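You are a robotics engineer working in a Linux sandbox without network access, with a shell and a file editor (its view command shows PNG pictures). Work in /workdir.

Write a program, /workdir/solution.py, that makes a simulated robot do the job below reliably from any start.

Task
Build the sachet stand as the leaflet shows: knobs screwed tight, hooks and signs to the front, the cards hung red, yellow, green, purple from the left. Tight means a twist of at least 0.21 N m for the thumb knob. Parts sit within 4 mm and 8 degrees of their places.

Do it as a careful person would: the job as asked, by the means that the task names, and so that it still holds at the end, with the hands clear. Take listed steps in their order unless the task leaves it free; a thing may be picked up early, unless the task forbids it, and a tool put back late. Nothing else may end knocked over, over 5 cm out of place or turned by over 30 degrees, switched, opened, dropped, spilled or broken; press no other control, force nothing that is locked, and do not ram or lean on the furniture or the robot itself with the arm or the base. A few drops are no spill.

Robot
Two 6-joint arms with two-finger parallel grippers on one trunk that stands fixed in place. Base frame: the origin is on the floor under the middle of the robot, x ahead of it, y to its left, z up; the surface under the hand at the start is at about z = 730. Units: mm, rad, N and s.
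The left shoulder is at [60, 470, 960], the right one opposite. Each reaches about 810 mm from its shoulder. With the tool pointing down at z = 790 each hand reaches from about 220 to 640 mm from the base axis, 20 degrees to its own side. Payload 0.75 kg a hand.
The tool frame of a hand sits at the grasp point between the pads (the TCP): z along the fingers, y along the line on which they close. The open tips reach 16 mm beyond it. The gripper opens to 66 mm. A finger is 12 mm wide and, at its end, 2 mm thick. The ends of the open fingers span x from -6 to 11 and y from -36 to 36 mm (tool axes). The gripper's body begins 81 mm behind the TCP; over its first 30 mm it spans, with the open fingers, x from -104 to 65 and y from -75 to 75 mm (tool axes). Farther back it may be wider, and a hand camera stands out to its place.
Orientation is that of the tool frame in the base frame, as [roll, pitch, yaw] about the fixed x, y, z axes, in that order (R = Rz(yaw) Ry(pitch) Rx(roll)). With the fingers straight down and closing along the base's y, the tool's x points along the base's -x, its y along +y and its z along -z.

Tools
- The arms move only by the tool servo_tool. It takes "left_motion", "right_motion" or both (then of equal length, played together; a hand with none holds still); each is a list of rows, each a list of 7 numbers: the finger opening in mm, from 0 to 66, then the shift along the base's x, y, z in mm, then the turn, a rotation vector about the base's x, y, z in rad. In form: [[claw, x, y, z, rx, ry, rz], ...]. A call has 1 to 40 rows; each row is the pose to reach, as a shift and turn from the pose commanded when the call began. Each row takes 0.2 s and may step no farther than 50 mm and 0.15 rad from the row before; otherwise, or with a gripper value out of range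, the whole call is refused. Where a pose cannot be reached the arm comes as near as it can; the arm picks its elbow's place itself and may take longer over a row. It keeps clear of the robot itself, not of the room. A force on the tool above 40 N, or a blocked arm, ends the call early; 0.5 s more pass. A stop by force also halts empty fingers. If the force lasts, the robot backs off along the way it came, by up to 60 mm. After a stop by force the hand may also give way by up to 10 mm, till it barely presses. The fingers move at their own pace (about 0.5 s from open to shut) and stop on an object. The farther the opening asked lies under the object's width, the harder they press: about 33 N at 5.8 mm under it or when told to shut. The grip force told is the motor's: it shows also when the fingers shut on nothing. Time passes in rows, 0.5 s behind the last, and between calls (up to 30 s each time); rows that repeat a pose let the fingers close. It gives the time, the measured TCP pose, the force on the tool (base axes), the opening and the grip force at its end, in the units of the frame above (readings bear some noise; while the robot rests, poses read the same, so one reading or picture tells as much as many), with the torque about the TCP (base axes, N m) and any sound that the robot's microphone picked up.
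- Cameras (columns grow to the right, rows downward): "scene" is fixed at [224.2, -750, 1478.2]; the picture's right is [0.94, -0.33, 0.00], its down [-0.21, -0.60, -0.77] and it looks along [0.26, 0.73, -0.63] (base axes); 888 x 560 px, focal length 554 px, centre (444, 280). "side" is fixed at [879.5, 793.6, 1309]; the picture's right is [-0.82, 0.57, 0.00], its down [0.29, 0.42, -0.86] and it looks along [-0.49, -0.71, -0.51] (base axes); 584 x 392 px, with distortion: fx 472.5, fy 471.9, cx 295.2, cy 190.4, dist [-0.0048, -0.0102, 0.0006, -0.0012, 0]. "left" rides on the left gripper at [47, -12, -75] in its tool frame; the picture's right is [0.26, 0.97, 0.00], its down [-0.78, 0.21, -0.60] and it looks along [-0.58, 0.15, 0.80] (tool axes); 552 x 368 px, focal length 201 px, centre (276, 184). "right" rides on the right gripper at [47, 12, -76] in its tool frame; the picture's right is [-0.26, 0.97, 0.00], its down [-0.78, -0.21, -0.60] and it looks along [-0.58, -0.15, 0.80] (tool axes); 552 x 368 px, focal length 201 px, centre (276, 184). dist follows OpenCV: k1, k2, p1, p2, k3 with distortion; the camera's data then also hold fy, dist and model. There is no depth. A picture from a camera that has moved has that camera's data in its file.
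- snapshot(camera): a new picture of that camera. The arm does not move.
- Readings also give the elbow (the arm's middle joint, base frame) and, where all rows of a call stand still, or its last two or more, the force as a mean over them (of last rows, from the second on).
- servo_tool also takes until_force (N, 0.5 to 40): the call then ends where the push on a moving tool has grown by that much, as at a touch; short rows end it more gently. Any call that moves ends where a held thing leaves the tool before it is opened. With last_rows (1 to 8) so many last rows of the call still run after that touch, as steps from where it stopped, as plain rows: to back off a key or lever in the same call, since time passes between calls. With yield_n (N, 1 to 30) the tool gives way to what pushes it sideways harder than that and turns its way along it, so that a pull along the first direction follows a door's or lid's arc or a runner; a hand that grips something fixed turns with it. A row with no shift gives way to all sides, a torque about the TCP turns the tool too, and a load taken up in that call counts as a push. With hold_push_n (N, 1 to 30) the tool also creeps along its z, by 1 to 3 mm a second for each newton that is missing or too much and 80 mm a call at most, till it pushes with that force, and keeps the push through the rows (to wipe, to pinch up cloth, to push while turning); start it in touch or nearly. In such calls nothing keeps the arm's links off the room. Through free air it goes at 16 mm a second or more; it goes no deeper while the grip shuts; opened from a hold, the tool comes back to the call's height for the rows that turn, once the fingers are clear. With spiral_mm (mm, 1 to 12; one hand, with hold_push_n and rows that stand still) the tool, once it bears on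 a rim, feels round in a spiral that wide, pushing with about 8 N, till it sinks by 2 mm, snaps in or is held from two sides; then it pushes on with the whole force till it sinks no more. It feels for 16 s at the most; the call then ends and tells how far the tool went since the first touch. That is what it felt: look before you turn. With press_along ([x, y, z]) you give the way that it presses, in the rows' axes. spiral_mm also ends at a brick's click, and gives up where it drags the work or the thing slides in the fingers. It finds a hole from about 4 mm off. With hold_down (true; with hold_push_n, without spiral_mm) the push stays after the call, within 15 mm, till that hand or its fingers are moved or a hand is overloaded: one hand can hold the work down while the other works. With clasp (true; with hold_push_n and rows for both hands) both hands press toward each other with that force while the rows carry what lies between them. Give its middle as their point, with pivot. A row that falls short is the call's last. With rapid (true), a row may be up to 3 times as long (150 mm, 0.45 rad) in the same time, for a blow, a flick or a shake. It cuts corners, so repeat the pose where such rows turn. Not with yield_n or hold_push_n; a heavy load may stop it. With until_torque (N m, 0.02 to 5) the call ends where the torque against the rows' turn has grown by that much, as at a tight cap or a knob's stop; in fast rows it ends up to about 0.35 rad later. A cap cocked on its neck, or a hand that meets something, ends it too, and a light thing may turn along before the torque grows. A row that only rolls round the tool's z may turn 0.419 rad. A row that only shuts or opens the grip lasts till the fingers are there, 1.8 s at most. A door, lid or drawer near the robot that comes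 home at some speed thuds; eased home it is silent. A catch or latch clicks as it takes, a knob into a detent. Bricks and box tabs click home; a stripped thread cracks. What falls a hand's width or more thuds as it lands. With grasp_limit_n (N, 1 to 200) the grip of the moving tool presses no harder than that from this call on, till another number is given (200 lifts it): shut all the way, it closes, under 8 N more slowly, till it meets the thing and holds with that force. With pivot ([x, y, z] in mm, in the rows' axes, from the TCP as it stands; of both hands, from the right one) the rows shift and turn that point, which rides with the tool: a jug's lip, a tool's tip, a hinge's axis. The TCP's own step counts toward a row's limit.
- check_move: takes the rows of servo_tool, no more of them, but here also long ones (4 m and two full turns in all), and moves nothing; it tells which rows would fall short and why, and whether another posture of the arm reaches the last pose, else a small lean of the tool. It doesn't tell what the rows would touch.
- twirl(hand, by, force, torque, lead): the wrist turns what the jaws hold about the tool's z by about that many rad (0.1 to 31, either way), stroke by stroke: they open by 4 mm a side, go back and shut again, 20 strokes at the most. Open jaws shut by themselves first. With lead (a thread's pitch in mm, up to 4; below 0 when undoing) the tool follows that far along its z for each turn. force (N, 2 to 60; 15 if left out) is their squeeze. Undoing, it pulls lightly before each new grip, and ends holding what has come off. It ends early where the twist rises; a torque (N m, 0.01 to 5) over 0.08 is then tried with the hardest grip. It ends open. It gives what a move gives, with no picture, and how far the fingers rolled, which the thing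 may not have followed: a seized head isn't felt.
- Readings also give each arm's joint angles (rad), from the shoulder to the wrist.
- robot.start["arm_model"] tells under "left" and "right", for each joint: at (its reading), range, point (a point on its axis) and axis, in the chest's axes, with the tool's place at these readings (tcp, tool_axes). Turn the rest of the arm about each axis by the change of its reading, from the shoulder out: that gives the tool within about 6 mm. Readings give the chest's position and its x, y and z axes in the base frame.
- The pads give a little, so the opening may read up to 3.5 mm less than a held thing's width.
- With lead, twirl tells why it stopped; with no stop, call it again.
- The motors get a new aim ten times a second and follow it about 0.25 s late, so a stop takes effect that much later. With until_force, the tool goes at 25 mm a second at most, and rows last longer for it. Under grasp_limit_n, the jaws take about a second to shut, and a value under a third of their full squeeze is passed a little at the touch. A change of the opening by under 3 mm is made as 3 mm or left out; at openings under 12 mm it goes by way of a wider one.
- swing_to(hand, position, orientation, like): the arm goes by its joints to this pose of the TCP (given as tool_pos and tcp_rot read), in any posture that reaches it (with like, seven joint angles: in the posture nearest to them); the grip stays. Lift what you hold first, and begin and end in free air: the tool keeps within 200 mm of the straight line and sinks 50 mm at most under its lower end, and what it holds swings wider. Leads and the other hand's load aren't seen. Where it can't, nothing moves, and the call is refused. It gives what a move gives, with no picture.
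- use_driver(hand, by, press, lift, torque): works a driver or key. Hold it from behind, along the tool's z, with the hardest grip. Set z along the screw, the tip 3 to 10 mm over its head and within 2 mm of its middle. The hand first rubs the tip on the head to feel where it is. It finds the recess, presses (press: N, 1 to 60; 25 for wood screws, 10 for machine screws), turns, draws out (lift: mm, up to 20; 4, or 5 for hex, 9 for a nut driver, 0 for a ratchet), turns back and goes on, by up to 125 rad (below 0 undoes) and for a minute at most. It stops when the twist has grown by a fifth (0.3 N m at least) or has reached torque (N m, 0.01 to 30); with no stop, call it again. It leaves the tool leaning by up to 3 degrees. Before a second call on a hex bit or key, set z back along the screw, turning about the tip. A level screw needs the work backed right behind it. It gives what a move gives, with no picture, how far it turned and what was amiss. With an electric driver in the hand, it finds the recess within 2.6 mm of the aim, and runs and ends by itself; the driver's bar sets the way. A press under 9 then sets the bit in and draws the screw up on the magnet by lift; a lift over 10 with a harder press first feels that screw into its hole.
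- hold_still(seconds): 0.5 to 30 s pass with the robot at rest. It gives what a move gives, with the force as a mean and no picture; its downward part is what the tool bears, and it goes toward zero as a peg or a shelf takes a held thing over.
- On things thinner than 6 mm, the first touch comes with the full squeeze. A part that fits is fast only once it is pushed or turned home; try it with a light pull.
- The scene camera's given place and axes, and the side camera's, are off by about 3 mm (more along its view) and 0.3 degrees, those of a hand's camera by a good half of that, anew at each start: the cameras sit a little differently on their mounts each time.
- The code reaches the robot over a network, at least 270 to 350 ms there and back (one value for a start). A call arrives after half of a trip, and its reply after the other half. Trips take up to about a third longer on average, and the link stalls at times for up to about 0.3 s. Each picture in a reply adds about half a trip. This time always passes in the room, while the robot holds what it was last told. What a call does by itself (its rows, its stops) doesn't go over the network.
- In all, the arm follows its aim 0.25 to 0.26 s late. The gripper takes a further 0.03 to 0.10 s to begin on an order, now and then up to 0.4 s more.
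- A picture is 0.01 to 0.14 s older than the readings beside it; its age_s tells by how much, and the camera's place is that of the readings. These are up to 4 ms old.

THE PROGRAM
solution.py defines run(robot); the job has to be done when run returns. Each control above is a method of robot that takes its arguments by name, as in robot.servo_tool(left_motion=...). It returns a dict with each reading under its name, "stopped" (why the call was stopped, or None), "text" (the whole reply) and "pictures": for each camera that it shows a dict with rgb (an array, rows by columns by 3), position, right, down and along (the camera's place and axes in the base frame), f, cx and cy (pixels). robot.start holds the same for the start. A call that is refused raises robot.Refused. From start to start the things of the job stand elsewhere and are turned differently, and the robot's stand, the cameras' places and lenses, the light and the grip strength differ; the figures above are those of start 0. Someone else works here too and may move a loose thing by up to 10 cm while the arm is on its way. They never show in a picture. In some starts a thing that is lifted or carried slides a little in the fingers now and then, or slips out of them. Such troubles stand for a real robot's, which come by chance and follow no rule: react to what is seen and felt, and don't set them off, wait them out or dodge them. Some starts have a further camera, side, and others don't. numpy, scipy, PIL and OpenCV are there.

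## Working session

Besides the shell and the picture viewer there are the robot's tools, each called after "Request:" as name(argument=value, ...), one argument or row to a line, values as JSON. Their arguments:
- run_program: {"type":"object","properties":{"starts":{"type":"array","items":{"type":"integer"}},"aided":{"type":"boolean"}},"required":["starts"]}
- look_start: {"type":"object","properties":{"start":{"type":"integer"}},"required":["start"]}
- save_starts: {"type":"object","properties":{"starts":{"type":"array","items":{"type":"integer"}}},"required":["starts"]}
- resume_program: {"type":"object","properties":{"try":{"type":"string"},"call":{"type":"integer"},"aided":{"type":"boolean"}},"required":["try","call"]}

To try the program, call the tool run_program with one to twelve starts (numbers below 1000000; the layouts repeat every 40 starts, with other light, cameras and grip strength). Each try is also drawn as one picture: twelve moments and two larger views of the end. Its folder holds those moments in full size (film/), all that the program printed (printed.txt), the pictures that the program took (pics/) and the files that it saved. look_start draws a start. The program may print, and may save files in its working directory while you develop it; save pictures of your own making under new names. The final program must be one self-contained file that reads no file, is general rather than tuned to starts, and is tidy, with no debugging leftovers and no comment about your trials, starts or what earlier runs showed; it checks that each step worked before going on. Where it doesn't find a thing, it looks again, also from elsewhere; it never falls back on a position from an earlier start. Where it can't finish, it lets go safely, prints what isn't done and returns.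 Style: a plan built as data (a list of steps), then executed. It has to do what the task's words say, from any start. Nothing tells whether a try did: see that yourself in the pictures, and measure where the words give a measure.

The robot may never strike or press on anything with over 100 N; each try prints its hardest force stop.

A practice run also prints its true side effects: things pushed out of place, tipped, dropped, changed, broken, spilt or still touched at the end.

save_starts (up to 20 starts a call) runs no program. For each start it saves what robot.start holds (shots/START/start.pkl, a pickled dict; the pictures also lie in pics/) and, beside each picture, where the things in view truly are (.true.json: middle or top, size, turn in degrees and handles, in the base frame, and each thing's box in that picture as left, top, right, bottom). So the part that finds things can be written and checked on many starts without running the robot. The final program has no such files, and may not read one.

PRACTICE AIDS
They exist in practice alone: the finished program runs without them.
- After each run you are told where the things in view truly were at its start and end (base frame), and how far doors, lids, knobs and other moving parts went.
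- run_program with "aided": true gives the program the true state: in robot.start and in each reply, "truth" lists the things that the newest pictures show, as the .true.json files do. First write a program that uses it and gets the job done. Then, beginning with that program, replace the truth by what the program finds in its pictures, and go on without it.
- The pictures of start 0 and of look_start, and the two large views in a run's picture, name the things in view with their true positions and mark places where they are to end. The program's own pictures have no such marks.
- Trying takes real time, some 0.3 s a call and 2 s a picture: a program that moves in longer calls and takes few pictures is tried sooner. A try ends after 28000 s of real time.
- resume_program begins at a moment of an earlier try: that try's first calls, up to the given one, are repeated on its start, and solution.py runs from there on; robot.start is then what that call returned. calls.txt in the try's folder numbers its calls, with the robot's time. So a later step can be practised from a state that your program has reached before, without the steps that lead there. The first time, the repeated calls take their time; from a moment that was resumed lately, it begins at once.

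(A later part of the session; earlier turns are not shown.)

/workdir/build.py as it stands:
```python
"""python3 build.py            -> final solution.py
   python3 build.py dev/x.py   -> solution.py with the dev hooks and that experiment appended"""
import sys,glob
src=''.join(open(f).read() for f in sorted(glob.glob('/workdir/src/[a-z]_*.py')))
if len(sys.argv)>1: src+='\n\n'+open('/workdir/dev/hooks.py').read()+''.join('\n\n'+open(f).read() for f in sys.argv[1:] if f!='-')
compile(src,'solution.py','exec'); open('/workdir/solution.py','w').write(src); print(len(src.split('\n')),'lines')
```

```bash
cd /workdir; cat src/z_job.py
```

```text
# ---------------------------------------------------------------- the job

LEFT, RIGHT = 0, 1


@dataclass
class Errand:
    """A part on its way: the hand and the grip that carry it, and the seat that it goes to next."""
    name: str
    hand: str
    grip: int
    seat: Seat
    tries: int = 0
    delivered: bool = False


class Job(CardWork):
    def __init__(self, robot):
        super().__init__(robot)
        self.fitted, self.seats, self.shunned, self.errand = {}, {}, [], None

    def spare(self, kind):
        return [n for n in self.things() if kind_of(n) == kind and n not in self.fitted.values()]

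    def unsettle(self):
        """Whatever was touched may have given way a little: the frame sways in its sockets, the hooks in their holes."""
        for name, seat in self.seats.items():
            if kind_of(name) == "hook":
                self.presume(name, seat)
        for name in BASES:
            self.estimate.loosen(name, spread(0.5, 0, 0, 0.15))
        if "bar" in self.fitted:
            self.estimate.loosen("bar", spread(1.5, 0.1, 0.1, 0.3))
            for side in (LEFT, RIGHT):
                self.estimate.loosen(self.fitted["post", side], spread(0, 0.4, 0, 0), pose(POST_LENGTH * Z))

    def hook_under(self, name):
        parent = self.estimate.frames[name].parent
        return parent if parent and kind_of(parent) == "hook" else None

    def freed(self, name):
        """The pose in which a part has come free of where it is."""
        if self.hook_under(name):
            return self.pose(name) @ card_seat(self.hook_under(name)).approach(22)
        return shifted(self.pose(name), (KINDS[kind_of(name)].snug + 8) * Z)

    def pick_up(self, names, goals, relays):
        """Takes the part that has the easiest way."""
        names = [self.errand.name] if self.errand else names
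        ways = {n: self.way_for(n, self.freed(n), goals, relays, self.shunned) for n in names}
        name = min(ways, key=lambda n: ways[n][0])
        if ways[name][0] == np.inf:
            raise Trouble(f"no hand can take the {name} to its place")
        (hand, number, seat), kind, hook = ways[name][1][0], KINDS[kind_of(name)], self.hook_under(name)
        self.errand = Errand(name, hand, number, seat)
        self.shunned.append((name, hand, number))
        self.park(OTHER[hand])
        self.unsettle()
        home = Seat(self.estimate.frames[name].parent, self.estimate.frames[name].base, kind.snug)
        self.take(hand, name, kind.grips[number])
        try:
            self.unhang(hand, hook) if hook else self.lift(hand, kind.snug, 25)
        except Stuck:
            self.let_go(hand, home)
            raise
        if name == "bar":
            self.watch(hand, [], ("scene", "side"))

    def handiest(self, hand, seats):
        """The seat that suits the arm best with the part as it is held, if any does."""
        arm, obstacles = self.arms[hand], self.obstacles(hand, [OTHER[hand]])
        seats = [seat for seat in seats if self.headroom(hand, seat) is not None]
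        tools = lambda seat: [self.tool_for(hand, seat.frame(self.estimate) @ seat.approach(height)) for height in (10, 24)]
        strains = [seat.toll + sum(self.strain(hand, T, arm.gap + 16, obstacles) for T in tools(seat)) for seat in seats]
        return seats[int(np.argmin(strains))] if min(strains, default=np.inf) < np.inf else None

    def reconsider(self, errand, seats):
        """A part that will not go into its seat is tried another way round, then left elsewhere to be taken anew."""
        here = self.handiest(errand.hand, [errand.seat, *filter(errand.seat.shares, seats)])
        seat = here
        if not here or errand.tries > 2 - self.turned_in(errand.hand):
            seat = self.handiest(errand.hand, [seat for seat in seats if not seat.shares(errand.seat)])
            self.shunned += [(errand.name, errand.hand, errand.grip)] * 2
            errand.tries = 1
        errand.seat = seat or here or errand.seat
        self.park(OTHER[errand.hand])

    def bring(self, role, names, goals, relays):
        """Takes one of these parts to one of the goals. It goes on from wherever an earlier attempt left the part."""
        if ("post", RIGHT) not in self.fitted and norm(self.foot_state()[:2] - self.station[:2]) > 25:
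            self.bring_foot()
        for _ in range(6):
            if len(self.free_hands()) == 2:
                if self.errand and self.errand.delivered and self.still_seated(self.errand.name, self.errand.seat):
                    return self.tick_off(role)
                self.pick_up(names, goals, relays)
            errand = self.errand
            errand.tries += 1
            if errand.tries > 1:
                self.reconsider(errand, relays(errand.name) + goals)
            self.unsettle()
            getattr(self, errand.seat.skill)(errand.hand, errand.seat)
            errand.delivered = any(map(errand.seat.shares, goals))
            self.let_go(errand.hand, errand.seat)
            if errand.delivered:
                return self.tick_off(role)
        raise Trouble(f"the {self.errand.name} does not get to its place")

    def still_seated(self, name, seat):
        """Takes another look at a part that did not seem to sit in its seat; only clear evidence counts against it."""
        if self.refound != name:
            self.refind(name)
        found, evidence, sits = self.estimate.save(), self.borne_out(name, self.views), self.sits(name, seat)
        self.presume(name, seat)
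        if sits or self.borne_out(name, self.views) > max(evidence - 1.5, 0.6 * evidence):
            return True
        self.estimate.restore(found)
        return False

    def tick_off(self, role):
        name, seat = self.errand.name, self.errand.seat
        self.fitted[role], self.seats[name], self.errand, self.shunned, self.misses = name, seat, None, [], 0

    def vacant(self, seats):
        """Those of the seats that hold no part."""
        parts = np.array([self.pose(n)[:3, 3] for n in self.things() if n not in BASES])
        return [seat for seat in seats if norm(parts - seat.frame(self.estimate)[:3, 3], axis=1).min() > 14]

    def fit_sign(self, name):
        goals = [SIGN_SEATS[name]]
        self.bring(name, [name], goals, lambda name: self.vacant(rack_seats(goals, SIGN_RACKS[name], 14)))

    def fit_post(self, side):
        goals = socket_seats(side)
        relays = (socket_seats(LEFT) if side == RIGHT else []) + rack_seats(goals, POST_RACK, 35)
        self.bring(("post", side), self.spare("post"), goals, lambda name: self.vacant(relays))

    def fit_bar(self):
        self.bring("bar", ["bar"], [stud_seat(SOCKETS[RIGHT][0])], self.free_places)
        for side in (LEFT, RIGHT):
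            post = self.fitted["post", side]
            R = self.estimate.relative(post, "bar")[:3, :3]
            self.estimate.put(post, "bar", pose((SOCKETS[side][0], 0, 0), R) @ pose(-POST_LENGTH * Z), np.zeros(6))
            self.estimate.loosen(post, spread(0.4, 0.8, 0.2, 1.5), pose(POST_LENGTH * Z))

    def fit_knob(self, side):
        goals = knob_seats(self.fitted["post", side])
        self.bring(("knob", side), self.spare("knob"), goals, lambda name: self.vacant(KNOB_PERCHES))

    def tighten(self, side):
        self.unsettle()
        self.screw(self.fitted["knob", side])

    def fit_hook(self, number):
        *holes, goal = [hole_seat("bar", x, HOOK_Y, BAR_THICKNESS) for x in HOOK_HOLES[:number + 1]]
        holes += [hole_seat("left tray", *guess.base[:3, 3]) for guess in HOOK_RACK]
        self.bring(("hook", number), self.spare("hook"), [goal], lambda name: self.vacant(holes) + self.side_places(name))

    def side_places(self, name):
        """Other places for a hook that lies on its side."""
        rise = self.pose(name)[2, 0]
        return self.free_places(name, Ry(-np.sign(rise) * np.pi / 2)) if abs(rise) > 0.7 else []

    def fit_card(self, number):
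        goal, *hooks = [card_seat(self.fitted["hook", n]) for n in range(number, 4)]
        self.bring(("card", number), [COLOURS[number] + " card"], [goal], lambda name: self.vacant(hooks))

    def inspect(self):
        """Looks the stand over for parts that have left their seats."""
        self.unsettle()
        self.look_afresh()
        middle = apply(self.pose("bar"), (0, -20, -40))
        self.view(middle, 300, [self.view(middle, 300, (), HANDS, X - Z)], HANDS, X - Z)
        loose = {name: seat for name, seat in self.seats.items() if kind_of(name) in ("plate", "hook", "card", "header")}
        for name, seat in loose.items():
            self.presume(name, seat)
        for name in [name for name in loose if self.borne_out(name, self.views) < 0]:
            if not self.still_seated(name, loose[name]):
                raise Trouble(f"the {name} has left its place")

    def clear_hands(self):
        for hand in HANDS:
            self.park(hand)

    def withdraw(self, hand):
        """Takes the strain off a hand and draws it back from whatever it is near."""
        arm = self.arms[hand]
        self.rest(hand)
        if not arm.held and arm.opening == 0:
            self.fingers(hand, float(np.clip(arm.gap + 16, 20, 66)))
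        for _ in range(3 if arm.held == "bar" else 1):
            if self.clearance(hand, [arm.q], self.obstacles(hand))[0] > 12:
                return
            if not arm.held:
                self.slide(hand, within_reach(hand, backed(arm.true_pose(), 40), 600))
            elif kind_of(arm.held) == "card":
                self.slide(hand, shifted(arm.true_pose(), -45 * self.pose(arm.held)[:3, 1]))
            else:
                self.lift(hand, KINDS[kind_of(arm.held)].snug)

    def recover(self, trouble):
        for hand in HANDS:
            self.withdraw(hand)
        self.witness = ()
        for name in set(BASES) & set(self.things()):
            self.estimate.loosen(name, NUDGE)
        self.look_afresh()
        if isinstance(trouble, Lost):
            self.refind(trouble.name)

    def put_aside(self, hand):
        """Lays the held part down on the free place, and in the way, that suit the arm best."""
        name = self.arms[hand].held
        if name:
            attitudes = [LEVEL, *(turn(np.pi / 2 * axis) for axis in AROUND)]
            seats = [seat for attitude in attitudes for seat in self.free_places(name, attitude, 50)]
            height = lambda seat: apply(seat.place, middle_of(name))[2]
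            seat = self.handiest(hand, [replace(seat, toll=seat.toll + height(seat)) for seat in seats])
            if seat:
                self.set_down(hand, seat)
                self.fingers(hand, min(self.arms[hand].gap + 16, 66))
                self.release(hand, None)
                self.back_off(hand, name)

    def stand_down(self):
        """Lets go and takes the hands clear, as far as that can be done."""
        for action, hand in product((self.withdraw, self.put_aside) * 3 + (self.park,), HANDS):
            with suppress(Trouble, self.robot.Refused):
                action(hand)

    def carry_out(self, step):
        """Tries a step until it has worked; tells whether it has."""
        trouble = None
        for _ in range(step.attempts):
            try:
                if trouble:
                    self.recover(trouble)
                self.roll_call(self.snap("scene"))
                step.action(self, *step.arguments)
                return True
            except (Trouble, self.robot.Refused) as error:
                trouble = error
                print(f"{step.title}: {error}")
        return False


@dataclass
class Step:
    title: str
    action: callable
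    arguments: tuple = ()
    attempts: int = 12


SIDES = {"right": RIGHT, "left": LEFT}
PLAN = [
    Step("find the trays and the foot", Job.find_bases),
    Step("find the parts on the right tray", Job.survey_right_tray),
    Step("find the parts on the left tray", Job.survey_left_tray),
    Step("bring the foot within reach", Job.bring_foot),
    Step("put the price plate into its holder", Job.fit_sign, ("plate",)),
    *(Step(f"stand the {word} post in its socket", Job.fit_post, (side,)) for word, side in SIDES.items()),
    Step("lay the cross bar on the posts", Job.fit_bar),
    *(step for word, side in SIDES.items() for step in (Step(f"set the {word} knob on its stud", Job.fit_knob, (side,)),
                                                        Step(f"screw the {word} knob tight", Job.tighten, (side,)))),
    *(Step(f"put a hook into hole {number + 1}", Job.fit_hook, (number,)) for number in (3, 2, 1, 0)),
    *(Step(f"hang the {colour} card", Job.fit_card, (number,)) for number, colour in enumerate(COLOURS)),
    Step("put the header into the bar's slot", Job.fit_sign, ("header",)),
    Step("see that all parts have kept their places", Job.inspect, attempts=2),
    Step("take the hands clear", Job.clear_hands)]


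def run(robot):
    job, steps = Job(robot), list(PLAN)
    while steps and job.carry_out(steps[0]):
        steps.pop(0)
    if steps:
        job.stand_down()
        print("Not done:", "; ".join(step.title for step in steps))
    else:
        print("The stand is built.")
```

```bash
cd /workdir; cat src/n_bar.py src/m_ways.py src/j_hands.py
```

```text
# ---------------------------------------------------------------- the cross bar

STUD_LENGTH = STUD_TOP - POST_LENGTH
POSTS = ("post 1", "post 2")


class Studs(Seat):
    """The bar's seat on the two studs as they stand; the hole that is its leading corner lies right over its stud."""

    def frame(self, estimate):
        foot = estimate.pose("foot")
        tops = sorted((apply(estimate.relative(post, "foot"), (0, 0, STUD_TOP)) for post in POSTS), key=lambda p: p[0])
        R = Rz(np.arctan2(*(tops[1] - tops[0])[1::-1]))
        return foot @ pose(np.r_[tops[int(self.corner[0] > 0)][:2], self.place[2, 3]] - R @ self.corner, R)


def stud_seat(x, tilt=2.5):
    return Studs("foot", pose((0, SOCKETS[0][1], 8 + POST_LENGTH)), STUD_LENGTH, (x, 0, 0), (tilt, 0), rub=(6, 6), dip=4,
                 play=(2, 0.3, 0.3, 0.6), skill="lay_bar")


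class BarWork(Ways):
    def lay_bar(self, hand, seat):
        """Threads the bar on the nearer stud, then on the other, and lowers it. The camera sees it pivot in the fingers."""
        ends = sorted((x for x, _ in SOCKETS), key=lambda x: abs(self.pads_on("bar")[0, 3] + 15 - x))
        self.travel(hand, self.tool_for(hand, seat.frame(self.estimate) @ stud_seat(ends[0]).approach(18)))
        for attempt in range(12):
            threaded = [x for x in ends if self.sunk(hand, stud_seat(x)) > 4.5]
            if len(threaded) == 2:
                self.press_in(hand, stud_seat(ends[0], 0), STUD_LENGTH)
                self.watch(hand, ["foot"])
                if min(self.sunk(hand, stud_seat(x)) for x in ends) > STUD_LENGTH - 5:
                    return self.rest(hand)
                continue
            seat = stud_seat(-threaded[0], -3.5) if threaded else stud_seat(ends[0])
            free = [post for post in POSTS if all(self.estimate.relative(post, "foot")[0, 3] * x < 0 for x in threaded)]
            if attempt:
                self.slide(hand, self.tool_for(hand, seat.frame(self.estimate) @ seat.approach(8)), 4)
            self.hover(hand, seat, 4, ["foot", "plate", *free])
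            self.feel_in(hand, seat)
            self.watch(hand, ["foot"], ("scene",))
        raise Trouble("the bar does not go onto the studs")


# ---------------------------------------------------------------- how each part is held and where it may go

@dataclass
class Grip:
    """The tool's pose on a part, which the fingers may tip by the skew. A rough grip only takes it to a free place."""
    cost: float
    pose: np.ndarray
    width: float
    opening: float
    skew: np.ndarray = field(default_factory=pose)
    rough: bool = False


def grips_about(points, closings, leans, width, opening, toll=0.08, short=0.0):
    """The fingers lean about the line on which they close, above zero with the camera on top, and stop short of a point."""
    return [Grip(toll * abs(lean) + 3 * (lean < 0) + extra,
                 backed(grip_at(point, closing, turn(rad(lean) * closing) @ -Z), short), width, opening)
            for (*point, extra), closing, lean in product(points, closings, leans)]


def variants(grips, toll, **changes):
    return [replace(grip, cost=grip.cost + toll, **changes) for grip in grips]


def bar_grips():
    places = [(0, 0, 12, 0), (0, 0, 15, 4), (0, 0, 18.5, 25),
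              (-30, 0, 13, 10), (30, 0, 13, 10), (-60, 0, 13, 28), (60, 0, 13, 28)]
    grips = grips_about(places, (Y, -Y), (0, 12, 24, 34, 44, -12, -24, -34), 34, 52)
    far = grips_about([(x, 0, 16, x * x / 100) for x in (-50, -25, 0, 25, 50)], (Y, -Y), (0, 24, 34, 44, -24, -34), 35, 58)
    return grips + [grip for angle in (-13, 13) for grip in variants(far, 14, skew=pose(R=Rx(rad(angle))), rough=True)]


def hook_grips():
    """A hook that lies on its side is pinched beside its wire, or moved by its wire or by the ends of its block and peg."""
    grips = grips_about([(0, 0, 14, 0)], (X, -X), (0, 15, 30, 42, -20), 14, 28)
    grips += grips_about([(0, 0, 10, 20)], (Y, -Y), (0, 25, 42, -25, -44), 14, 28, short=13.5)
    grips += variants(grips_about([(0, 0, 10, 0)], (Y, -Y), (66, 90, -66, -90), 14, 28, 0, 13.5), 14, rough=True)
    onto = lambda side, lean: Rz(rad(lean)) @ X * -side
    ends = [Grip(height + 0.1 * abs(lean), grip_at((height * side, 0, 3), closing, onto(side, lean)), 30, 46, rough=True)
            for side, height, closing, lean in product((1, -1), (6, 9), (Z, -Z), (0, 18, -18, 35, -35))]
    wires = [Grip(3 * short - y / 5, backed(grip_at((0, y, 10), closing, onto(side, lean)), short), 3.5, 20, rough=True)
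             for side, y, short, closing, lean in product((1, -1), (-20, -34), (5, 8, 10), (Z, -Z), (0, 22, -22))]
    return grips + ends + variants(ends, 12, opening=38) + wires


def knob_grips():
    """A knob that is taken by its corners turns between the pads."""
    flats, leans = np.c_[ring(0, 0, 1, 8), np.zeros(8)], (0, 18, 32, 45, 58, -22, -38)
    grips = grips_about([(0, 0, 13.5, 0)], flats, leans, 27.7, 46)
    return grips + variants(grips, 14, skew=pose(R=Rz(np.pi / 8)), opening=42)


Kind = namedtuple("Kind", "grips snug")
AROUND = (X, Y, -X, -Y)
CARD_GRIPS = grips_about([(-13, 0, 145, 0), (13, 0, 145, 0)], (Y, -Y), (0, 20, 32, 44), 1.5, 20)
KINDS = {
    "plate": Kind(grips_about([(0, 0, 42, 0)], (Y, -Y), (0, 15, 30, 45, -20), 4, 24), 14),
    "header": Kind(grips_about([(0, 0, 52, 0)], (Y, -Y), (0, 15, 30, 45, -20), 4, 24), 14),
    "post": Kind(grips_about([(0, 0, 100, 0), (0, 0, 125, 2)], AROUND, (55, 70, 82), 20, 38, 0)
                 + grips_about([(0, 0, 100, 12)], AROUND, (55, 70, 85), 20, 38, 0, short=5), 42),
    "bar": Kind(bar_grips(), 0),
    "knob": Kind(knob_grips(), 0),
    "hook": Kind(hook_grips(), 12),
    "card": Kind(CARD_GRIPS + variants(CARD_GRIPS, 12, skew=pose(R=Rx(rad(3))), opening=34), 30)}


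def socket_seats(side):
    return [Seat("foot", flat(*SOCKETS[side], 8, k * np.pi / 2), 42, (10, 10, 0), (2, 2), (1.5, 1.5), (4, 4), (2, 2))
            for k in range(4)]


def hole_seat(on, x, y, z):
    return Seat(on, pose((x, y, z)), 12, (3.5, 3.5, -12), (2, 2), (0.3, 0.3), (0.5, 0.5), (2, 2), dip=4,
                play=(0.4, 1.4, 0.4, 1.5), droop=2.7)


SIGN_SEATS = {"plate": Seat("foot", pose((0, HOLDER_Y, 8)), 10.5, (35, 0, 0), (3, 0), (2.5, 0), (6, 0), (0, 6)),
              "header": Seat("bar", pose((0, SLOT_Y, 4)), 10, (75, 0, 0), (1.5, 0), (2.5, 0), (6, 0), (0, 8))}


def rack_seats(seats, rack, depth):
    """Seats like these in the rack that a part came from, where it can be taken with another grip."""
    return [replace(seat, on=place.parent, place=place.base @ pose(R=seat.place[:3, :3]), depth=depth, toll=40)
            for seat in seats for place in rack]


class Spot(Seat):
    """A free place, where a part lies as it happens to."""

    def approach(self, height, *_):
        return pose(height * self.place[2, :3])


class Ways(Seating):
    def free_places(self, name, attitude=LEVEL, count=150):
        """Seats on the table and on the trays where a part lies clear of everything else."""
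        trays, seats = [(inv(self.pose(n)), SHAPES[n].boxes[0]) for n in TRAYS], []
        obstacles = np.concatenate([self.surroundings(name), self.fixed])
        parts = np.concatenate([placed(self.pose(n), SHAPES[n].boxes) for n in self.things() if n not in (name, *BASES)])
        boxes = boxes_from([np.percentile(corners(SHAPES[name].boxes).reshape(-1, 3) @ attitude.T, (0, 100), axis=0).T])
        bottom = boxes[0, 0, 2] - boxes[0, 4, 2]
        roomy = boxes.copy()
        boxes[:, 4] += [10, 10, -1.5]
        roomy[:, 4] += 32
        for x, y, yaw in self.random.uniform((self.edge + 45, -500, -np.pi), (600, 600, np.pi), (4000, 3)):
            raised = any(np.all(np.abs(apply(back, (x, y, 0)) - box[0])[:2] < box[4, :2] - 30) for back, box in trays)
            T = flat(x, y, TABLE + 8 * raised - bottom, yaw)
            if len(seats) < count and separation(placed(T, boxes), obstacles, 1).min() > 0:
                place = inv(self.pose("left tray")) @ T @ pose(R=attitude)
                toll = 8 if separation(placed(T, roomy), parts, 1).min() > 0 else 26
                seats.append(Spot("left tray", place, 0, toll=toll, play=(3, 5, 3, 3), skill="set_down"))
        return seats

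    def fitness(self, name, T, free, holds, taking, leeway=0):
        """The strain of each of these (hand, grip) on a part between one pose and another, where it has come free."""
        grips, out = KINDS[kind_of(name)].grips, {}
        obstacles = {hand: self.obstacles(hand, [name, OTHER[hand]]) for hand in HANDS}
        for boxes in obstacles.values():
            boxes[:, 4] -= leeway
        for hand, number in holds:
            grip = grips[number]
            held, cost = grip.skew @ grip.pose if taking else grip.pose, 0.0
            for share, tool in ((1, T @ held), (0.3, backed(T @ held, STANDOFF + 3)), (0.3, free @ held)):
                cost += share * self.strain(hand, tool, grip.opening, obstacles[hand]) if cost < np.inf else 0
            if cost < np.inf:
                out[hand, number] = cost
        return out

    def first_holds(self, name, free, holds, shunned):
        """What it costs to take a part as it lies. Only for want of better ones do holds count that graze other things."""
        costs = {}
        for leeway in (0, 3, 6):
            if min(costs.values(), default=np.inf) > 14 * leeway + 10:
                for hold, strain in self.fitness(name, self.pose(name), free, holds, True, leeway).items():
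                    costs.setdefault(hold, strain + 14 * leeway + 10 * shunned.count((name, *hold)))
        return costs

    def way_for(self, name, free, goals, relays, shunned):
        """The cheapest row of (hand, grip, seat) that takes a part to one of its goals, by way of a relay if that is better.

        Where there is no such row, it goes to the relay that offers the most good grips, and is looked at anew from there.
        """
        def at(seat, holds):
            T = seat.frame(self.estimate)
            holds = [hold for hold in holds if isinstance(seat, Spot) or not grips[hold[1]].rough]
            return self.fitness(name, T, T @ seat.approach(22), holds, False)

        def cheapest(first, second, seat):
            legs = [(first[hold] + strain + grips[hold[1]].cost + seat.toll, [(*hold, seat)])
                    for hold, strain in second.items() if hold in first]
            return min(legs, key=cost_of, default=(np.inf, []))

        grips = KINDS[kind_of(name)].grips
        every = [(hand, number) for hand in HANDS for number in range(len(grips))]
        start = self.first_holds(name, free, every, shunned)
        ends = [(seat, at(seat, every)) for seat in goals]
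        best = min((cheapest(start, end, seat) for seat, end in ends), key=cost_of, default=(np.inf, []))
        stops = relays(name) if best[0] > 14 else ()
        legs = sorted((cheapest(start, at(relay, start), relay) for relay in stops), key=cost_of)
        for cost, leg in legs:
            if cost + 10 < best[0]:
                again = at(leg[0][2], {hold for _, end in ends for hold in end})
                onward = min((cheapest(again, end, seat) for seat, end in ends), key=cost_of)
                best = min(best, (cost + 10 + onward[0], leg + onward[1]), key=cost_of)
        if best[0] == np.inf:
            firm = [hold for hold in every if grips[hold[1]].cost < 9]
            ease = lambda seat: sum(strain < 8 for strain in at(seat, firm).values()) / len(firm)
            halves = [(300 + cost - 300 * ease(leg[0][2]), leg) for cost, leg in legs[:25] if leg]
            best = min(halves, key=cost_of, default=best)
        return best


# ---------------------------------------------------------------- taking hold and letting go

PAD, STANDOFF = np.array([2.5, 0, 5.0]), 27.0


def grip_at(point, closing, approach):
    """The tool's pose in a thing's frame, with the middle of the pads at that point."""
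    y, z = unit(closing), unit(approach)
    R = np.c_[np.cross(y, z), y, z]
    return pose(point - R @ PAD, R)


def backed(T, distance):
    return T @ pose((0, 0, -distance))


class Hands(Survey):
    def near(self, name, radius=260):
        """The things around one thing, itself first."""
        middle = self.pose(name)[:3, 3]
        return [name] + [n for n in self.things() if n != name and norm(self.pose(n)[:2, 3] - middle[:2]) < radius]

    def standing_off(self, hand, name, T, distance):
        """Readings up to that far back from a tool pose, as the arm's length and the room allow."""
        arm, obstacles = self.arms[hand], self.obstacles(hand, [name, OTHER[hand]])
        for far in np.arange(distance, STANDOFF, -9):
            q = arm.solve(within_reach(hand, backed(T, far)))
            if joint_room(q) > 0.02 and self.clearance(hand, [q], obstacles, arm.opening)[0] > 6:
                return q
        return arm.solve(backed(T, STANDOFF))

    def reach_for(self, hand, name, grip, opening):
        """Brings the open fingers round a thing."""
        arm = self.arms[hand]
        arm.opening = opening
        self.travel(hand, arm.pose_at(self.standing_off(hand, name, self.pose(name) @ grip, 2 * STANDOFF)))
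        picture = self.snap(hand)
        self.roll_call(picture)
        self.verify([picture], name, self.near(name), spread(10, 2, 1, 6))
        self.slide(hand, backed(self.pose(name) @ grip, STANDOFF))
        self.look(hand, self.near(name))
        self.settle(hand, backed(self.pose(name) @ grip, STANDOFF), tolerance(2, 5, 2, axis=arm.true_pose()[:3, 2]), PAD, 2)
        self.slide(hand, self.pose(name) @ grip, 8)
        if self.settle(hand, self.pose(name) @ grip, tolerance(1.3, 1.5, 2, axis=arm.true_pose()[:3, 2]), PAD, 3) > 4:
            raise Lost(name, "keeps the fingers off")

    def back_off(self, hand, name):
        """Draws the open fingers straight back from a thing, and then a little farther."""
        start = self.arms[hand].true_pose()
        path = self.line(hand, backed(start, STANDOFF), 9)
        self.follow(hand, path + list(np.linspace(path[-1], self.standing_off(hand, name, start, 1.8 * STANDOFF), 3)[1:]))

    def take(self, hand, name, grip):
        """Closes the fingers on a thing; from then on it rides with the tool, flat between the pads."""
        arm, estimate = self.arms[hand], self.estimate
        self.reach_for(hand, name, grip.skew @ grip.pose, grip.opening)
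        if not max(grip.width - 3.6, 0.4 * grip.width) < self.fingers(hand, 0) < grip.width + 2.5:
            raise Lost(name, "is not between the fingers")
        estimate.frames[name].base = estimate.frames[name].base @ grip.skew
        estimate.attach(name, arm.tool)
        arm.held, arm.grasp = name, arm.gap
        self.align_with_pads(hand, grip.pose)
        arm.taken = estimate.relative(name, arm.tool)

    def align_with_pads(self, hand, grip):
        arm, estimate = self.arms[hand], self.estimate
        name, pads = arm.held, pose(PAD)
        estimate.loosen(name, [0.5, 3, 0.5, rad(5), rad(1.2), rad(5)], grip @ pads)
        for _ in range(2):
            off = inv(pads) @ estimate.relative(name, arm.tool) @ grip @ pads
            A = np.zeros((6, len(estimate.P)))
            A[:, estimate.frames[name].columns] = adjoint(inv(grip @ pads))
            estimate.observe(A[1::2], -np.r_[off[:3, 3], rotvec(off[:3, :3])][1::2], [0.25, rad(0.7), rad(0.7)])

    def tool_for(self, hand, T):
        """The tool's pose at which the held thing has this pose."""
        arm = self.arms[hand]
        return T @ inv(self.estimate.relative(arm.held, arm.tool))
```

```bash
cd /workdir; cat src/o_knobs.py src/p_cards.py
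```

```text
# ---------------------------------------------------------------- the knobs

PITCH, LEAD_IN, THREAD, FACE = 1.25, 5.0, 6.9, np.pi / 4
BITING, TIGHT = 0.25, 0.45
KNOB_PERCHES = [Seat("bar", flat(x, -2, BAR_THICKNESS, k * np.pi / 2), 0, play=(2, 0.5, 0.3, 8), skill="set_down")
                for x in (-108, -62, 0, 62, 108) for k in range(4)]


def knob_seats(post):
    return [Seat(post, flat(0, 0, STUD_TOP - LEAD_IN, k * np.pi / 2), LEAD_IN, rub=(3.5, 3.5), press=3, dip=3, force=5,
                 play=(0.5, 1, 1.5, 4)) for k in range(4)]


class KnobWork(BarWork):
    def knob_gap(self, name):
        return self.estimate.relative(name, "bar")[2, 3] - BAR_THICKNESS

    def straddle(self, name):
        """Puts the fingers of the better placed hand round a knob, on its axis and with the wrist wound back."""
        frame = self.estimate.frames[name]
        frame.base = frame.base @ pose(R=Rotation.align_vectors([self.pose(name)[2, :3]], [Z])[0].as_matrix())
        height = 20.0 - self.knob_gap(name)
        options = []
        for hand in HANDS:
            obstacles = self.obstacles(hand, [name, OTHER[hand]])
            for grip in (pose((0, 0, height), Rz(k * FACE) @ DOWN) for k in range(8)):
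                T = self.pose(name) @ grip
                wrist = SIDE[hand] * self.arms[hand].solve(T)[5]
                options.append((self.strain(hand, T, 42, obstacles) + 40 * abs(wrist + 2.42), hand, grip))
        cost, hand, grip = min(options, key=lambda option: option[0])
        if cost == np.inf:
            raise Trouble(f"no hand can turn the {name}")
        self.park(OTHER[hand])
        self.reach_for(hand, name, grip, 42)
        return hand

    def wind(self, hand, room, free):
        """Turns a gripped knob by one stroke, freely at first and then in short steps. Tells whether it has come to a stop.

        The twist that is read includes the wrist's friction, and a weak grip rides over the corners before it reads much.
        """
        arm, bites = self.arms[hand], 0
        end = SIDE[hand] * arm.q[5] + room
        if free > 0.5:
            self.roll(hand, min(free, room), until_torque=0.2)
        for _ in range(30):
            left = end - SIDE[hand] * arm.q[5]
            if bites > 1 or left < 0.07:
                break
            slipped = self.roll(hand, min(0.14 if bites else 0.26, left))
            bites += sum([arm.twist > BITING, arm.twist > TIGHT, bool(slipped and bites)])
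        if arm.twist > 0.15:
            self.roll(hand, -arm.twist / STIFFNESS[5] * 1000)
        return bites > 1

    def stroke_room(self, hand):
        """How far the wrist can still roll clockwise, in whole faces of a knob."""
        return (HIGHEST[5] - 0.12 - SIDE[hand] * self.arms[hand].q[5]) // FACE * FACE

    def unscrew(self, hand, angle):
        while angle > 0:
            way = min(angle, SIDE[hand] * self.arms[hand].q[5] + HIGHEST[5] - 0.12)
            self.fingers(hand, 0)
            self.roll(hand, -way)
            self.fingers(hand, 42)
            angle -= way
            if angle > 0:
                self.roll(hand, min(6 * FACE, self.stroke_room(hand)))

    def screw(self, name):
        """Screws a knob down until it stops. If it stops above the bar it has caught askew, and is turned back."""
        hand = self.straddle(name)
        arm, turned = self.arms[hand], 0.0
        start, room = arm.q[5], self.stroke_room(hand)
        for _ in range(16):
            if not 24 < self.fingers(hand, 0) < 31:
                raise Trouble(f"the fingers did not close on the {name}")
            free = min(self.knob_gap(name) - 0.55, THREAD - turned / (2 * np.pi) * PITCH)
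            stopped = self.wind(hand, room, free / PITCH * 2 * np.pi)
            stroke = SIDE[hand] * (arm.q[5] - start)
            turned += stroke
            self.fingers(hand, 42)
            if not stopped:
                self.roll(hand, -np.round(stroke / FACE) * FACE)
            self.estimate.loosen(name, spread(0.1, 0.1, 1.2, 10))
            self.look(hand, [name, "bar"])
            if stopped and self.knob_gap(name) > 3.5:
                self.unscrew(hand, turned + 0.5)
                raise Trouble(f"the {name} has caught askew")
            if stopped:
                return self.back_off(hand, name)
        raise Trouble(f"the {name} does not get tight")


# ---------------------------------------------------------------- the cards

TIP_Y, HANG_Y, HANGING, THREADING = WIRE[2, 1], -36.0, 137.7, 128.0


class Wire(Seat):
    """A card's seat on a hook: it hangs plumb, halfway along the wire."""

    def frame(self, estimate):
        hole = apply(estimate.pose(self.on), self.place[:3, 3])
        return flat(*hole[:2], hole[2] - HANGING, yaw_of(estimate.pose("bar")))

    def approach(self, height, *_):
        return pose((0, TIP_Y - HANG_Y - height - 6, WIRE[2, 2] - WIRE[1, 2] + HANGING - THREADING))


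def card_seat(hook, y=HANG_Y):
    place = pose((0, y, np.interp(y, WIRE[::-1, 1], WIRE[::-1, 2])))
    return Wire(hook, place, 0, (0, 0, HANGING), play=(3, 2, 1, 6), care=(1, 0.2, 1), skill="hang")


class CardWork(KnobWork):
    def on_wire(self, hand, hook, y, rise=HANGING - THREADING):
        """The tool's pose with the held card at that place along a hook's wire, raised so that the wire is in mid hole."""
        return self.tool_for(hand, shifted(card_seat(hook, y).frame(self.estimate), rise * Z))

    def along_wire(self, name, hook):
        return apply(self.estimate.relative(name, hook), (0, 0, THREADING))[1]

    def run_along(self, hand, hook, end):
        """Moves the held card along the wire, to that place."""
        start = self.along_wire(self.arms[hand].held, hook)
        places = np.linspace(start, end, int(abs(end - start) / 4.5) + 2)
        self.follow(hand, [self.arms[hand].solve(self.on_wire(hand, hook, y)) for y in places[int(end > start):]])

    def threaded(self, hand, hook):
        """How far the wire has gone through the held card. A card that misses it bends the arm and tips the stand back."""
        before = self.estimate.save()
        self.estimate.loosen("bar", [0, 0, 0, rad(2.5), 0, 0], pose(-POST_LENGTH * Z))
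        for camera in (*(self.witness or ["scene"]), hand):
            self.look(camera, self.company("bar"))
        way = self.along_wire(self.arms[hand].held, hook) - TIP_Y
        self.estimate.restore(before)
        return way

    def hang(self, hand, seat):
        """Runs the card's hole along the wire from its tip, then lowers the card till it all but hangs."""
        arm, hook, marks = self.arms[hand], seat.on, self.near(seat.on, 200)
        self.travel(hand, self.on_wire(hand, hook, TIP_Y - 28))
        self.call_witness(hand, seat)
        self.watch(hand, marks, () if self.witness else ("scene", "side"), True)
        self.slide(hand, self.on_wire(hand, hook, TIP_Y - 10), 6)
        for _ in range(3):
            self.watch(hand, marks, (), self.misses > 0)
            goal, point = self.on_wire(hand, hook, TIP_Y - 10), self.held_point(hand, (0, 0, THREADING))
            within = tolerance(1.8, 4, 3, axis=self.pose("bar")[:3, 1])
            if arm.fewest_joints(goal, point, within)[1] < 1.3:
                break
            self.settle(hand, goal, within, point, 3)
        self.run_along(hand, hook, TIP_Y + 16)
        if self.threaded(hand, hook) > 7:
            self.run_along(hand, hook, HANG_Y)
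            return self.slide(hand, self.on_wire(hand, hook, HANG_Y, 4), 3)
        self.unhang(hand, hook)
        self.miss(hand, seat)
        raise Trouble("the wire has missed the card's hole")

    def unhang(self, hand, hook):
        self.run_along(hand, hook, TIP_Y - 28)
```

```bash
cd /workdir; python3 build.py dev/log.py; cd dev; cat dryall.py | head -60; time python3 dryall.py -v 12 30 35 37 2>&1 | tail -30
```

```text
3310 lines
exec(open('/workdir/dev/dry.py').read())
import sys,time
WIT='-w' in sys.argv; VERB[0]='-vv' in sys.argv
class D2(Dry):
    def verify(s,*a): return []
    def inspect(s): pass
    def urge(s,hand,path,*a): s.follow(hand,path if s.arms[hand].held else path[:-1])
    def watch(s,*a,**k): return []
    def hang(s,hand,seat):
        s.travel(hand,s.on_wire(hand,seat.on,WIRE[2,1]-28)); s.call_witness(hand,seat); s.slide(hand,s.on_wire(hand,seat.on,HANG_Y,1.5))
    def roll_call(s,*a): pass
    def snap(s,camera): return s.picture(camera,s.robot.start['pictures'][camera])
    def call_witness(s,hand,seat):
        if WIT: t=time.time(); Dry.call_witness(s,hand,seat); s.note.append('w%.1f'%(time.time()-t) if s.witness else 'NOW')
    def settle(s,*a,**k): return 0
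    def fingers(s,hand,opening,**k):
        a=s.arms[hand]; a.opening=opening; a.gap=opening if opening else (KINDS[kind_of(s.errand.name)].grips[s.errand.grip].width if s.errand else 31); return a.gap
    def insert(s,hand,seat):
        s.travel(hand,s.tool_for(hand,seat.frame(s.estimate)@seat.approach(20))); s.call_witness(hand,seat); s.slide(hand,s.tool_for(hand,seat.frame(s.estimate)))
    lay_bar=insert
    def lift(s,hand,snug,beyond=12): s.slide(hand,shifted(s.arms[hand].true_pose(),max(snug-3.5,0.1)*Z)); Dry.lift(s,hand,3.5*(snug>0),beyond)
    def screw(s,name):
        h=s.straddle(name); s.slide(h,backed(s.arms[h].true_pose(),45)); s.note.append('screw'+h[0].upper())
    def pick_up(s,names,goals,relays):
        Dry.pick_up(s,names,goals,relays); e=s.errand; g=KINDS[kind_of(e.name)].grips[s.shunned[-1][2]].pose
        s.note.append('%s%s%d%s(%.0f)'%(short(e.name)[:3],e.hand[0].upper(),angle_between(g[:3,2],-Z),'*'*(KINDS[kind_of(e.name)].grips[s.shunned[-1][2]].cost>9)+'^'*(e.seat.on=='left tray'),min(s.costs))); s.costs=[]
    def way_for(s,*a,**k):
        r=Dry.way_for(s,*a,**k); s.costs.append(r[0]); return r
def true_loose(c):
    E=c.estimate; L=c.pose('left tray')
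    for k in ('plate','header'): pass
def go(n,first=3):
    c=dry(n,D2); c.note=[]; c.costs=[]; t=time.time(); fails=[]
    for st_ in PLAN[first:-2]:
        try: st_.action(c,*st_.arguments)
        except Trouble as e:
            fails.append(f'{st_.title}: {e}'); 
            er=c.errand; c.errand=None
            for h,a in c.arms.items():
                if a.held: c.release(h,None)
                a.q=a.solve(leaning((260,-400*SIDE[h],1060)))
            if st_.action==Job.fit_bar:
                c.estimate.put('bar','foot',pose((0,30,208)),np.zeros(6)); c.fitted['bar']='bar'
            elif st_.action not in (Job.fit_sign,Job.fit_card,Job.tighten): break
        if st_.action==Job.bring_foot: c.note.append('foot(%.0f,%.0f,%.0f)'%(*c.foot_state()[:2],deg(c.foot_state()[2])))
    print(n,'%.0fs'%(time.time()-t),'rss %.0f'%(__import__('resource').getrusage(0).ru_maxrss/1024),' '.join(c.note) if '-v' in sys.argv else c.note[0],'FAIL' if fails else '',fails or '',flush=True); return c
if __name__=='__main__':
    for n in [int(a) for a in sys.argv[1:] if a.isdigit()]: go(n)
12 33s rss 139 foot(337,-59,-89) plaR0(0) p1L70(11) p2L55(0) barL34(5) k2L18(14) k2R18(1) screwR k1L18(3) screwL h2L42(19) h2R15(3) h3L42(19) h3R15(3) h4L42(6) h1L42(5) redR20(3) yelR0(0) greR0(0) purR0(0) heaR15(1)  
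30 34s rss 148 foot(352,-3,-91) plaR0(0) p2L55(1) p1L55(0) barL24(3) k2L0(15) k2R45(4) screwR k1L18(3) screwL h3L30(20) h3R42(5) h1L42(7) h2L42(5) h4L0(2) redR32(4) yelR20(4) greR32(4) purR0(0) heaR30(2)  
35 55s rss 161 foot(356,-45,-91) plaR0(0) p1L70(11) p2L55(0) barL44*(14) k2L18(15) k2R32(3) screwR k1L32(24) screwL h1L42(19) h1R30(4) h2L42(19) h2R30(4) h3L42(5) h4L0^(14) h4L15(4) redR32(7) yelR20(10) greR32(8) purR0(6) heaR15(2)  
37 56s rss 171 foot(371,-9,-85) plaR0(0) p2L70(3) p1L70(4) barL0^(24) barL24(5) k2L0(15) k2R45(4) screwR k1L18(5) screwL h1L42(20) h1R42(5) h2L42(18) h3L42(5) h4L0(10) redR32(5) yelR20(4) greR20(3) purR0(0) heaR30(3)  
real	2m58.815s
user	2m46.161s
sys	0m0.499s
```

```bash
cd /workdir; cat dev/log.py; cat H; cat dev/st1.py | head -40
```

```text
# ======== dev logging for the whole job
from itertools import groupby
def trace(name,after):
    f=getattr(Job,name)
    def g(s,*a,**k):
        r=f(s,*a,**k); after(s,r,*a,**k); return r
    setattr(Job,name,g)
def st(c,h,t):
    a=c.arms[h]; say(t,show(a.true_pose()),'gap %.1f sq %.0f'%(a.gap,a.squeeze),'F',a.force.round())
def table(c,edge):
    trays=np.array([corners(placed(c.pose(n),SHAPES[n].boxes[:1]))[0] for n in ('left tray','right tray')]); back,middle=trays[...,0].max(),trays[...,1].mean(); c.edge=edge
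    c.fixed=np.concatenate([TABLE_TOP,boxes_from([((back+40,1200),(middle-280,middle+280),(TABLE,1020)),((back+170,1200),(-1500,1500),(TABLE,1500)),((edge,1200),(-1500,trays[...,1].min()-70),(TABLE,930)),((edge,1200),(trays[...,1].max()+260,1500),(TABLE,1100))])])
fl=lambda v:' '.join('%.1f'%x for x in v)
def sstate(c,h,seat):
    name=c.arms[h].held; C=c.estimate.doubt(name,seat.on,seat.corner)
    return '[%s | %s] sd %s Fz %.0f'%(fl(c.offset(name,seat)-seat.depth*Z),fl(deg(rotvec((inv(seat.frame(c.estimate))@c.pose(name))[:3,:3]))),fl(np.sqrt(np.diag(C)[:3])),c.arms[h].force[2])
KEYS={'post':'square post','hook':'display hook','knob':'thumb knob','bar':'cross bar','plate':'sachet price plate','header':'spice header','foot':'sachet stand foot','red':'chilli sachet card','yellow':'turmeric sachet card','green':'mint sachet card','purple':'masala sachet card'}
def truth_of(c,name):
    key=KEYS.get(name.split()[0])
    if key not in TRUTH: return ''
    m=apply(c.pose(name),middle_of(name)); t=min(TRUTH[key],key=lambda t:norm(np.array(t['centre'])-m))
    return 'est %s y%.0f t%.0f truth d%s y%d t%d'%(m.round(),deg(yaw_of(c.pose(name))),angle_between(c.pose(name)[:3,2],Z),(np.array(t['centre'])-m).round(1),t['yaw'],t['tilt'])
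trace('plan_drag',lambda c,p,*a: say('foot',show(c.pose('foot')),p and [(k,len(list(v))-1) for k,v in groupby(x[0] for x in p)]))
trace('pull',lambda c,r,hand,socket,grip,states: st(c,hand,'pulled %.0f'%r))
for nm in ('hover','feel_in','push_home'): trace(nm,lambda c,r,h,seat,*a,nm=nm,**k: say(nm,sstate(c,h,seat)))
def wit_(c,r,h,seat):
    if not c.witness: return say('NO WITNESS')
    p=apply(c.pose(c.arms[h].held),seat.corner); d=p-c.pose(OTHER[h])[:3,3]; e=p-c.pose(h)[:3,3]
    say('  witness far %.0f tilt %.0f toward %.0f vs own %.0f closing %.0f'%(norm(d),angle_between(d,-Z),deg(np.arctan2(d[1],d[0])),angle_between(d,e),angle_between(d,c.arms[h].true_pose()[:3,1])))
trace('call_witness',wit_)
def wat_(c,r,h,marks,*a,**k):
    n=c.arms[h].held; T=c.estimate.relative(n,h+' tool')@pose(middle_of(n)); ref='bar' if 'bar' in c.fitted else 'foot'
    say('  held',n,'in tool',fl(T[:3,3]),'| ev %.1f'%r,truth_of(c,n)[4:].split('] ',1)[-1],'| ref',truth_of(c,ref).split('truth')[-1])
trace('watch',wat_)
trace('take',lambda c,r,h,name,*a,**k: st(c,h,'took '+name))
trace('lift',lambda c,r,h,*a,**k: st(c,h,'lifted'))
trace('hang',lambda c,r,h,seat: say('hung',sstate(c,h,seat)))
trace('threaded',lambda c,r,h,hook: say('  threaded %.1f'%r))
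trace('is_home',lambda c,r,name,seat: say('  home',r,fl(c.offset(name,seat)),'tilt %.1f'%angle_between(c.pose(name)[:3,2],Z)))
trace('unhang',lambda c,r,h,hook: say('  unhung'))
trace('way_for',lambda c,r,name,*a,**k: say('  way',name,round(r[0],1),r[1] and [(h,n,int(angle_between(KINDS[kind_of(name)].grips[n].pose[:3,2],-Z)),s.on,int(s.place[0,3])) for h,n,s in r[1]]))
trace('let_go',lambda c,r,h,seat,*a: say('seated',c.errand.name,fl(c.offset(c.errand.name,seat)),truth_of(c,c.errand.name)))
trace('roll',lambda c,r,h,ang,**k: say('  roll %.0f q6 %.0f twist %.2f'%(deg(ang),deg(c.arms[h].q[5]),c.arms[h].twist)))
trace('refind',lambda c,r,name: say('REFOUND',name,c.estimate.frames[name].parent,truth_of(c,name)))
trace('survey_left_tray',lambda c,r: [say('  found',n,c.estimate.frames[n].parent,truth_of(c,n)) for n in c.things() if 'tray' not in n]+[say('edge %.0f'%c.edge)])
_ev=Job.evidence; _sus=Job.suspect; _ver=Job.verify; _dec=Job.decide; _judge=Job.judge; LAST={}
def ev_(s,*a):
    LAST['ev']=r=_ev(s,*a); return r
def sus_(s,picture,name,*a):
    T=s.pose(name); r=_sus(s,picture,name,*a)
    if r: say('SHIFTED',name,fl((s.pose(name)-T)[:3,3]))
    return r
def ver_(s,hand,name,*a):
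    LAST['ev']=0
    T=s.pose(name)
    try: return _ver(s,hand,name,*a)
    finally: say('  verify',name,'%.1f'%LAST.get('ev',0),'moved',fl(difference(T,s.pose(name))[0]),truth_of(s,name))
def judge_(s,*a):
    v=_judge(s,*a); LAST.setdefault('J',[]).append(v); return v
def dec_(s,name,*a):
    LAST['J']=J=[]; r=_dec(s,name,*a); J.sort(key=lambda v:-v.sum()); say('  decide',name,r[1],len(J),*[v.round(1) for v in J[:2]]); return r
Job.evidence,Job.suspect,Job.verify,Job.decide,Job.judge=ev_,sus_,ver_,dec_,judge_
_print=print
def print(*a,**k):
    if 'file' not in k and 'flush' not in k and SAVE[0]: say('!!',*a)
    else: _print(*a,**k)
def go_on(c,first,last=99):
    import traceback
    steps=list(PLAN[first:last])
    while steps:
        c.step=step=steps[0]; i=PLAN.index(step); say('==',i,step.title,'rss %.0f'%(__import__('resource').getrusage(0).ru_maxrss/1024))
        try: ok=c.carry_out(step)
        except TimeoutError: say('CAPPED'); _print('capped at',i,step.title); return
        except Exception: say('CRASH',traceback.format_exc()[-900:]); ok=False
        if not ok: _print('failed at',i,step.title); c.stand_down(); return
        steps.pop(0)
        dump(c,'s%02d.pkl'%i)
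    _print('done; cpu %.0f'%time.process_time())
_bo=Job.borne_out
def bo_(s,name,pics):
    LAST['ev']=r=_bo(s,name,pics)
    if getattr(s,'step',None) and s.step.action==Job.inspect: say('  inspect',name,'%.1f'%r,truth_of(s,name).split('truth')[-1])
    return r
Job.borne_out=bo_
def resume(robot,run,start,tag):
    import glob
    d='/workdir/runs/%03d_start%d'%(run,start)
    return load((glob.glob(f'{d}/{tag}.pkl')+sorted(glob.glob(f'{d}/o/{tag}_*.pkl')))[0],Spy(robot))
def run(robot):
    go_on(Job(Spy(robot)),0)
#!/bin/bash
# H run start from to [grep -v pattern] [width]
awk -v f=$3 -v t=$4 '{c=$1; gsub(/\[/,"",c); if (c+0>=f && c+0<=t) print}' /workdir/runs/$(printf %03d $1)_start$2/log.txt | grep -av "${5:-  look }" | sed 's/the force on the tool passed its limit at/F/; s/(the readings.*//; s/ truth / /; s/  */ /g' | cut -c1-${6:-150}
import glob,re,sys,numpy as np,collections
runs=sys.argv[1:]
print('slides: change of TRUE in-tool position between first watch and later / vs nominal')
miss=collections.defaultdict(list)
for r in runs:
  for d in sorted(glob.glob(f'/workdir/runs/{r}_*')):
    try: L=open(d+'/log.txt',errors='ignore').read().split('\n')
    except: continue
    cur=None; out=[]; n=0; prev=None
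    for i,l in enumerate(L):
        m=re.search(r'took (\S+)',l)
        if m: cur=m[1] if m[1] not in('red','yellow','green','purple') else 'card'; n=0; prev=None; first=True
        if 'feel_in' in l: n+=1
        if 'seated' in l and cur: miss[cur].append(n); cur=None
        m=re.match(r'\[(\d+) .*held (.*) in tool (.*) \| .*truth d\[(.*?)\].*ref +d\[(.*?)\]',l)
        if m:
            t=np.array(m[3].split(),float); e=np.array(m[4].split(),float)-np.array(m[5].split(),float)
            sh=any('SHIFTED' in x for x in L[i-4:i])
            if np.linalg.norm(e)>4.5 or (prev is not None and np.linalg.norm(t-prev)>3.5): out.append('%s %s%s dt%s err%s'%(m[1],m[2][:4],'*'*sh,'' if prev is None else (t-prev).round().astype(int),e.round().astype(int)))
            prev=t
    if out: print(d[-11:],'; '.join(re.sub(' +',' ',o) for o in out[:7]))
for k,v in miss.items(): print(k,len(v),sorted(collections.Counter(v).items()))
```

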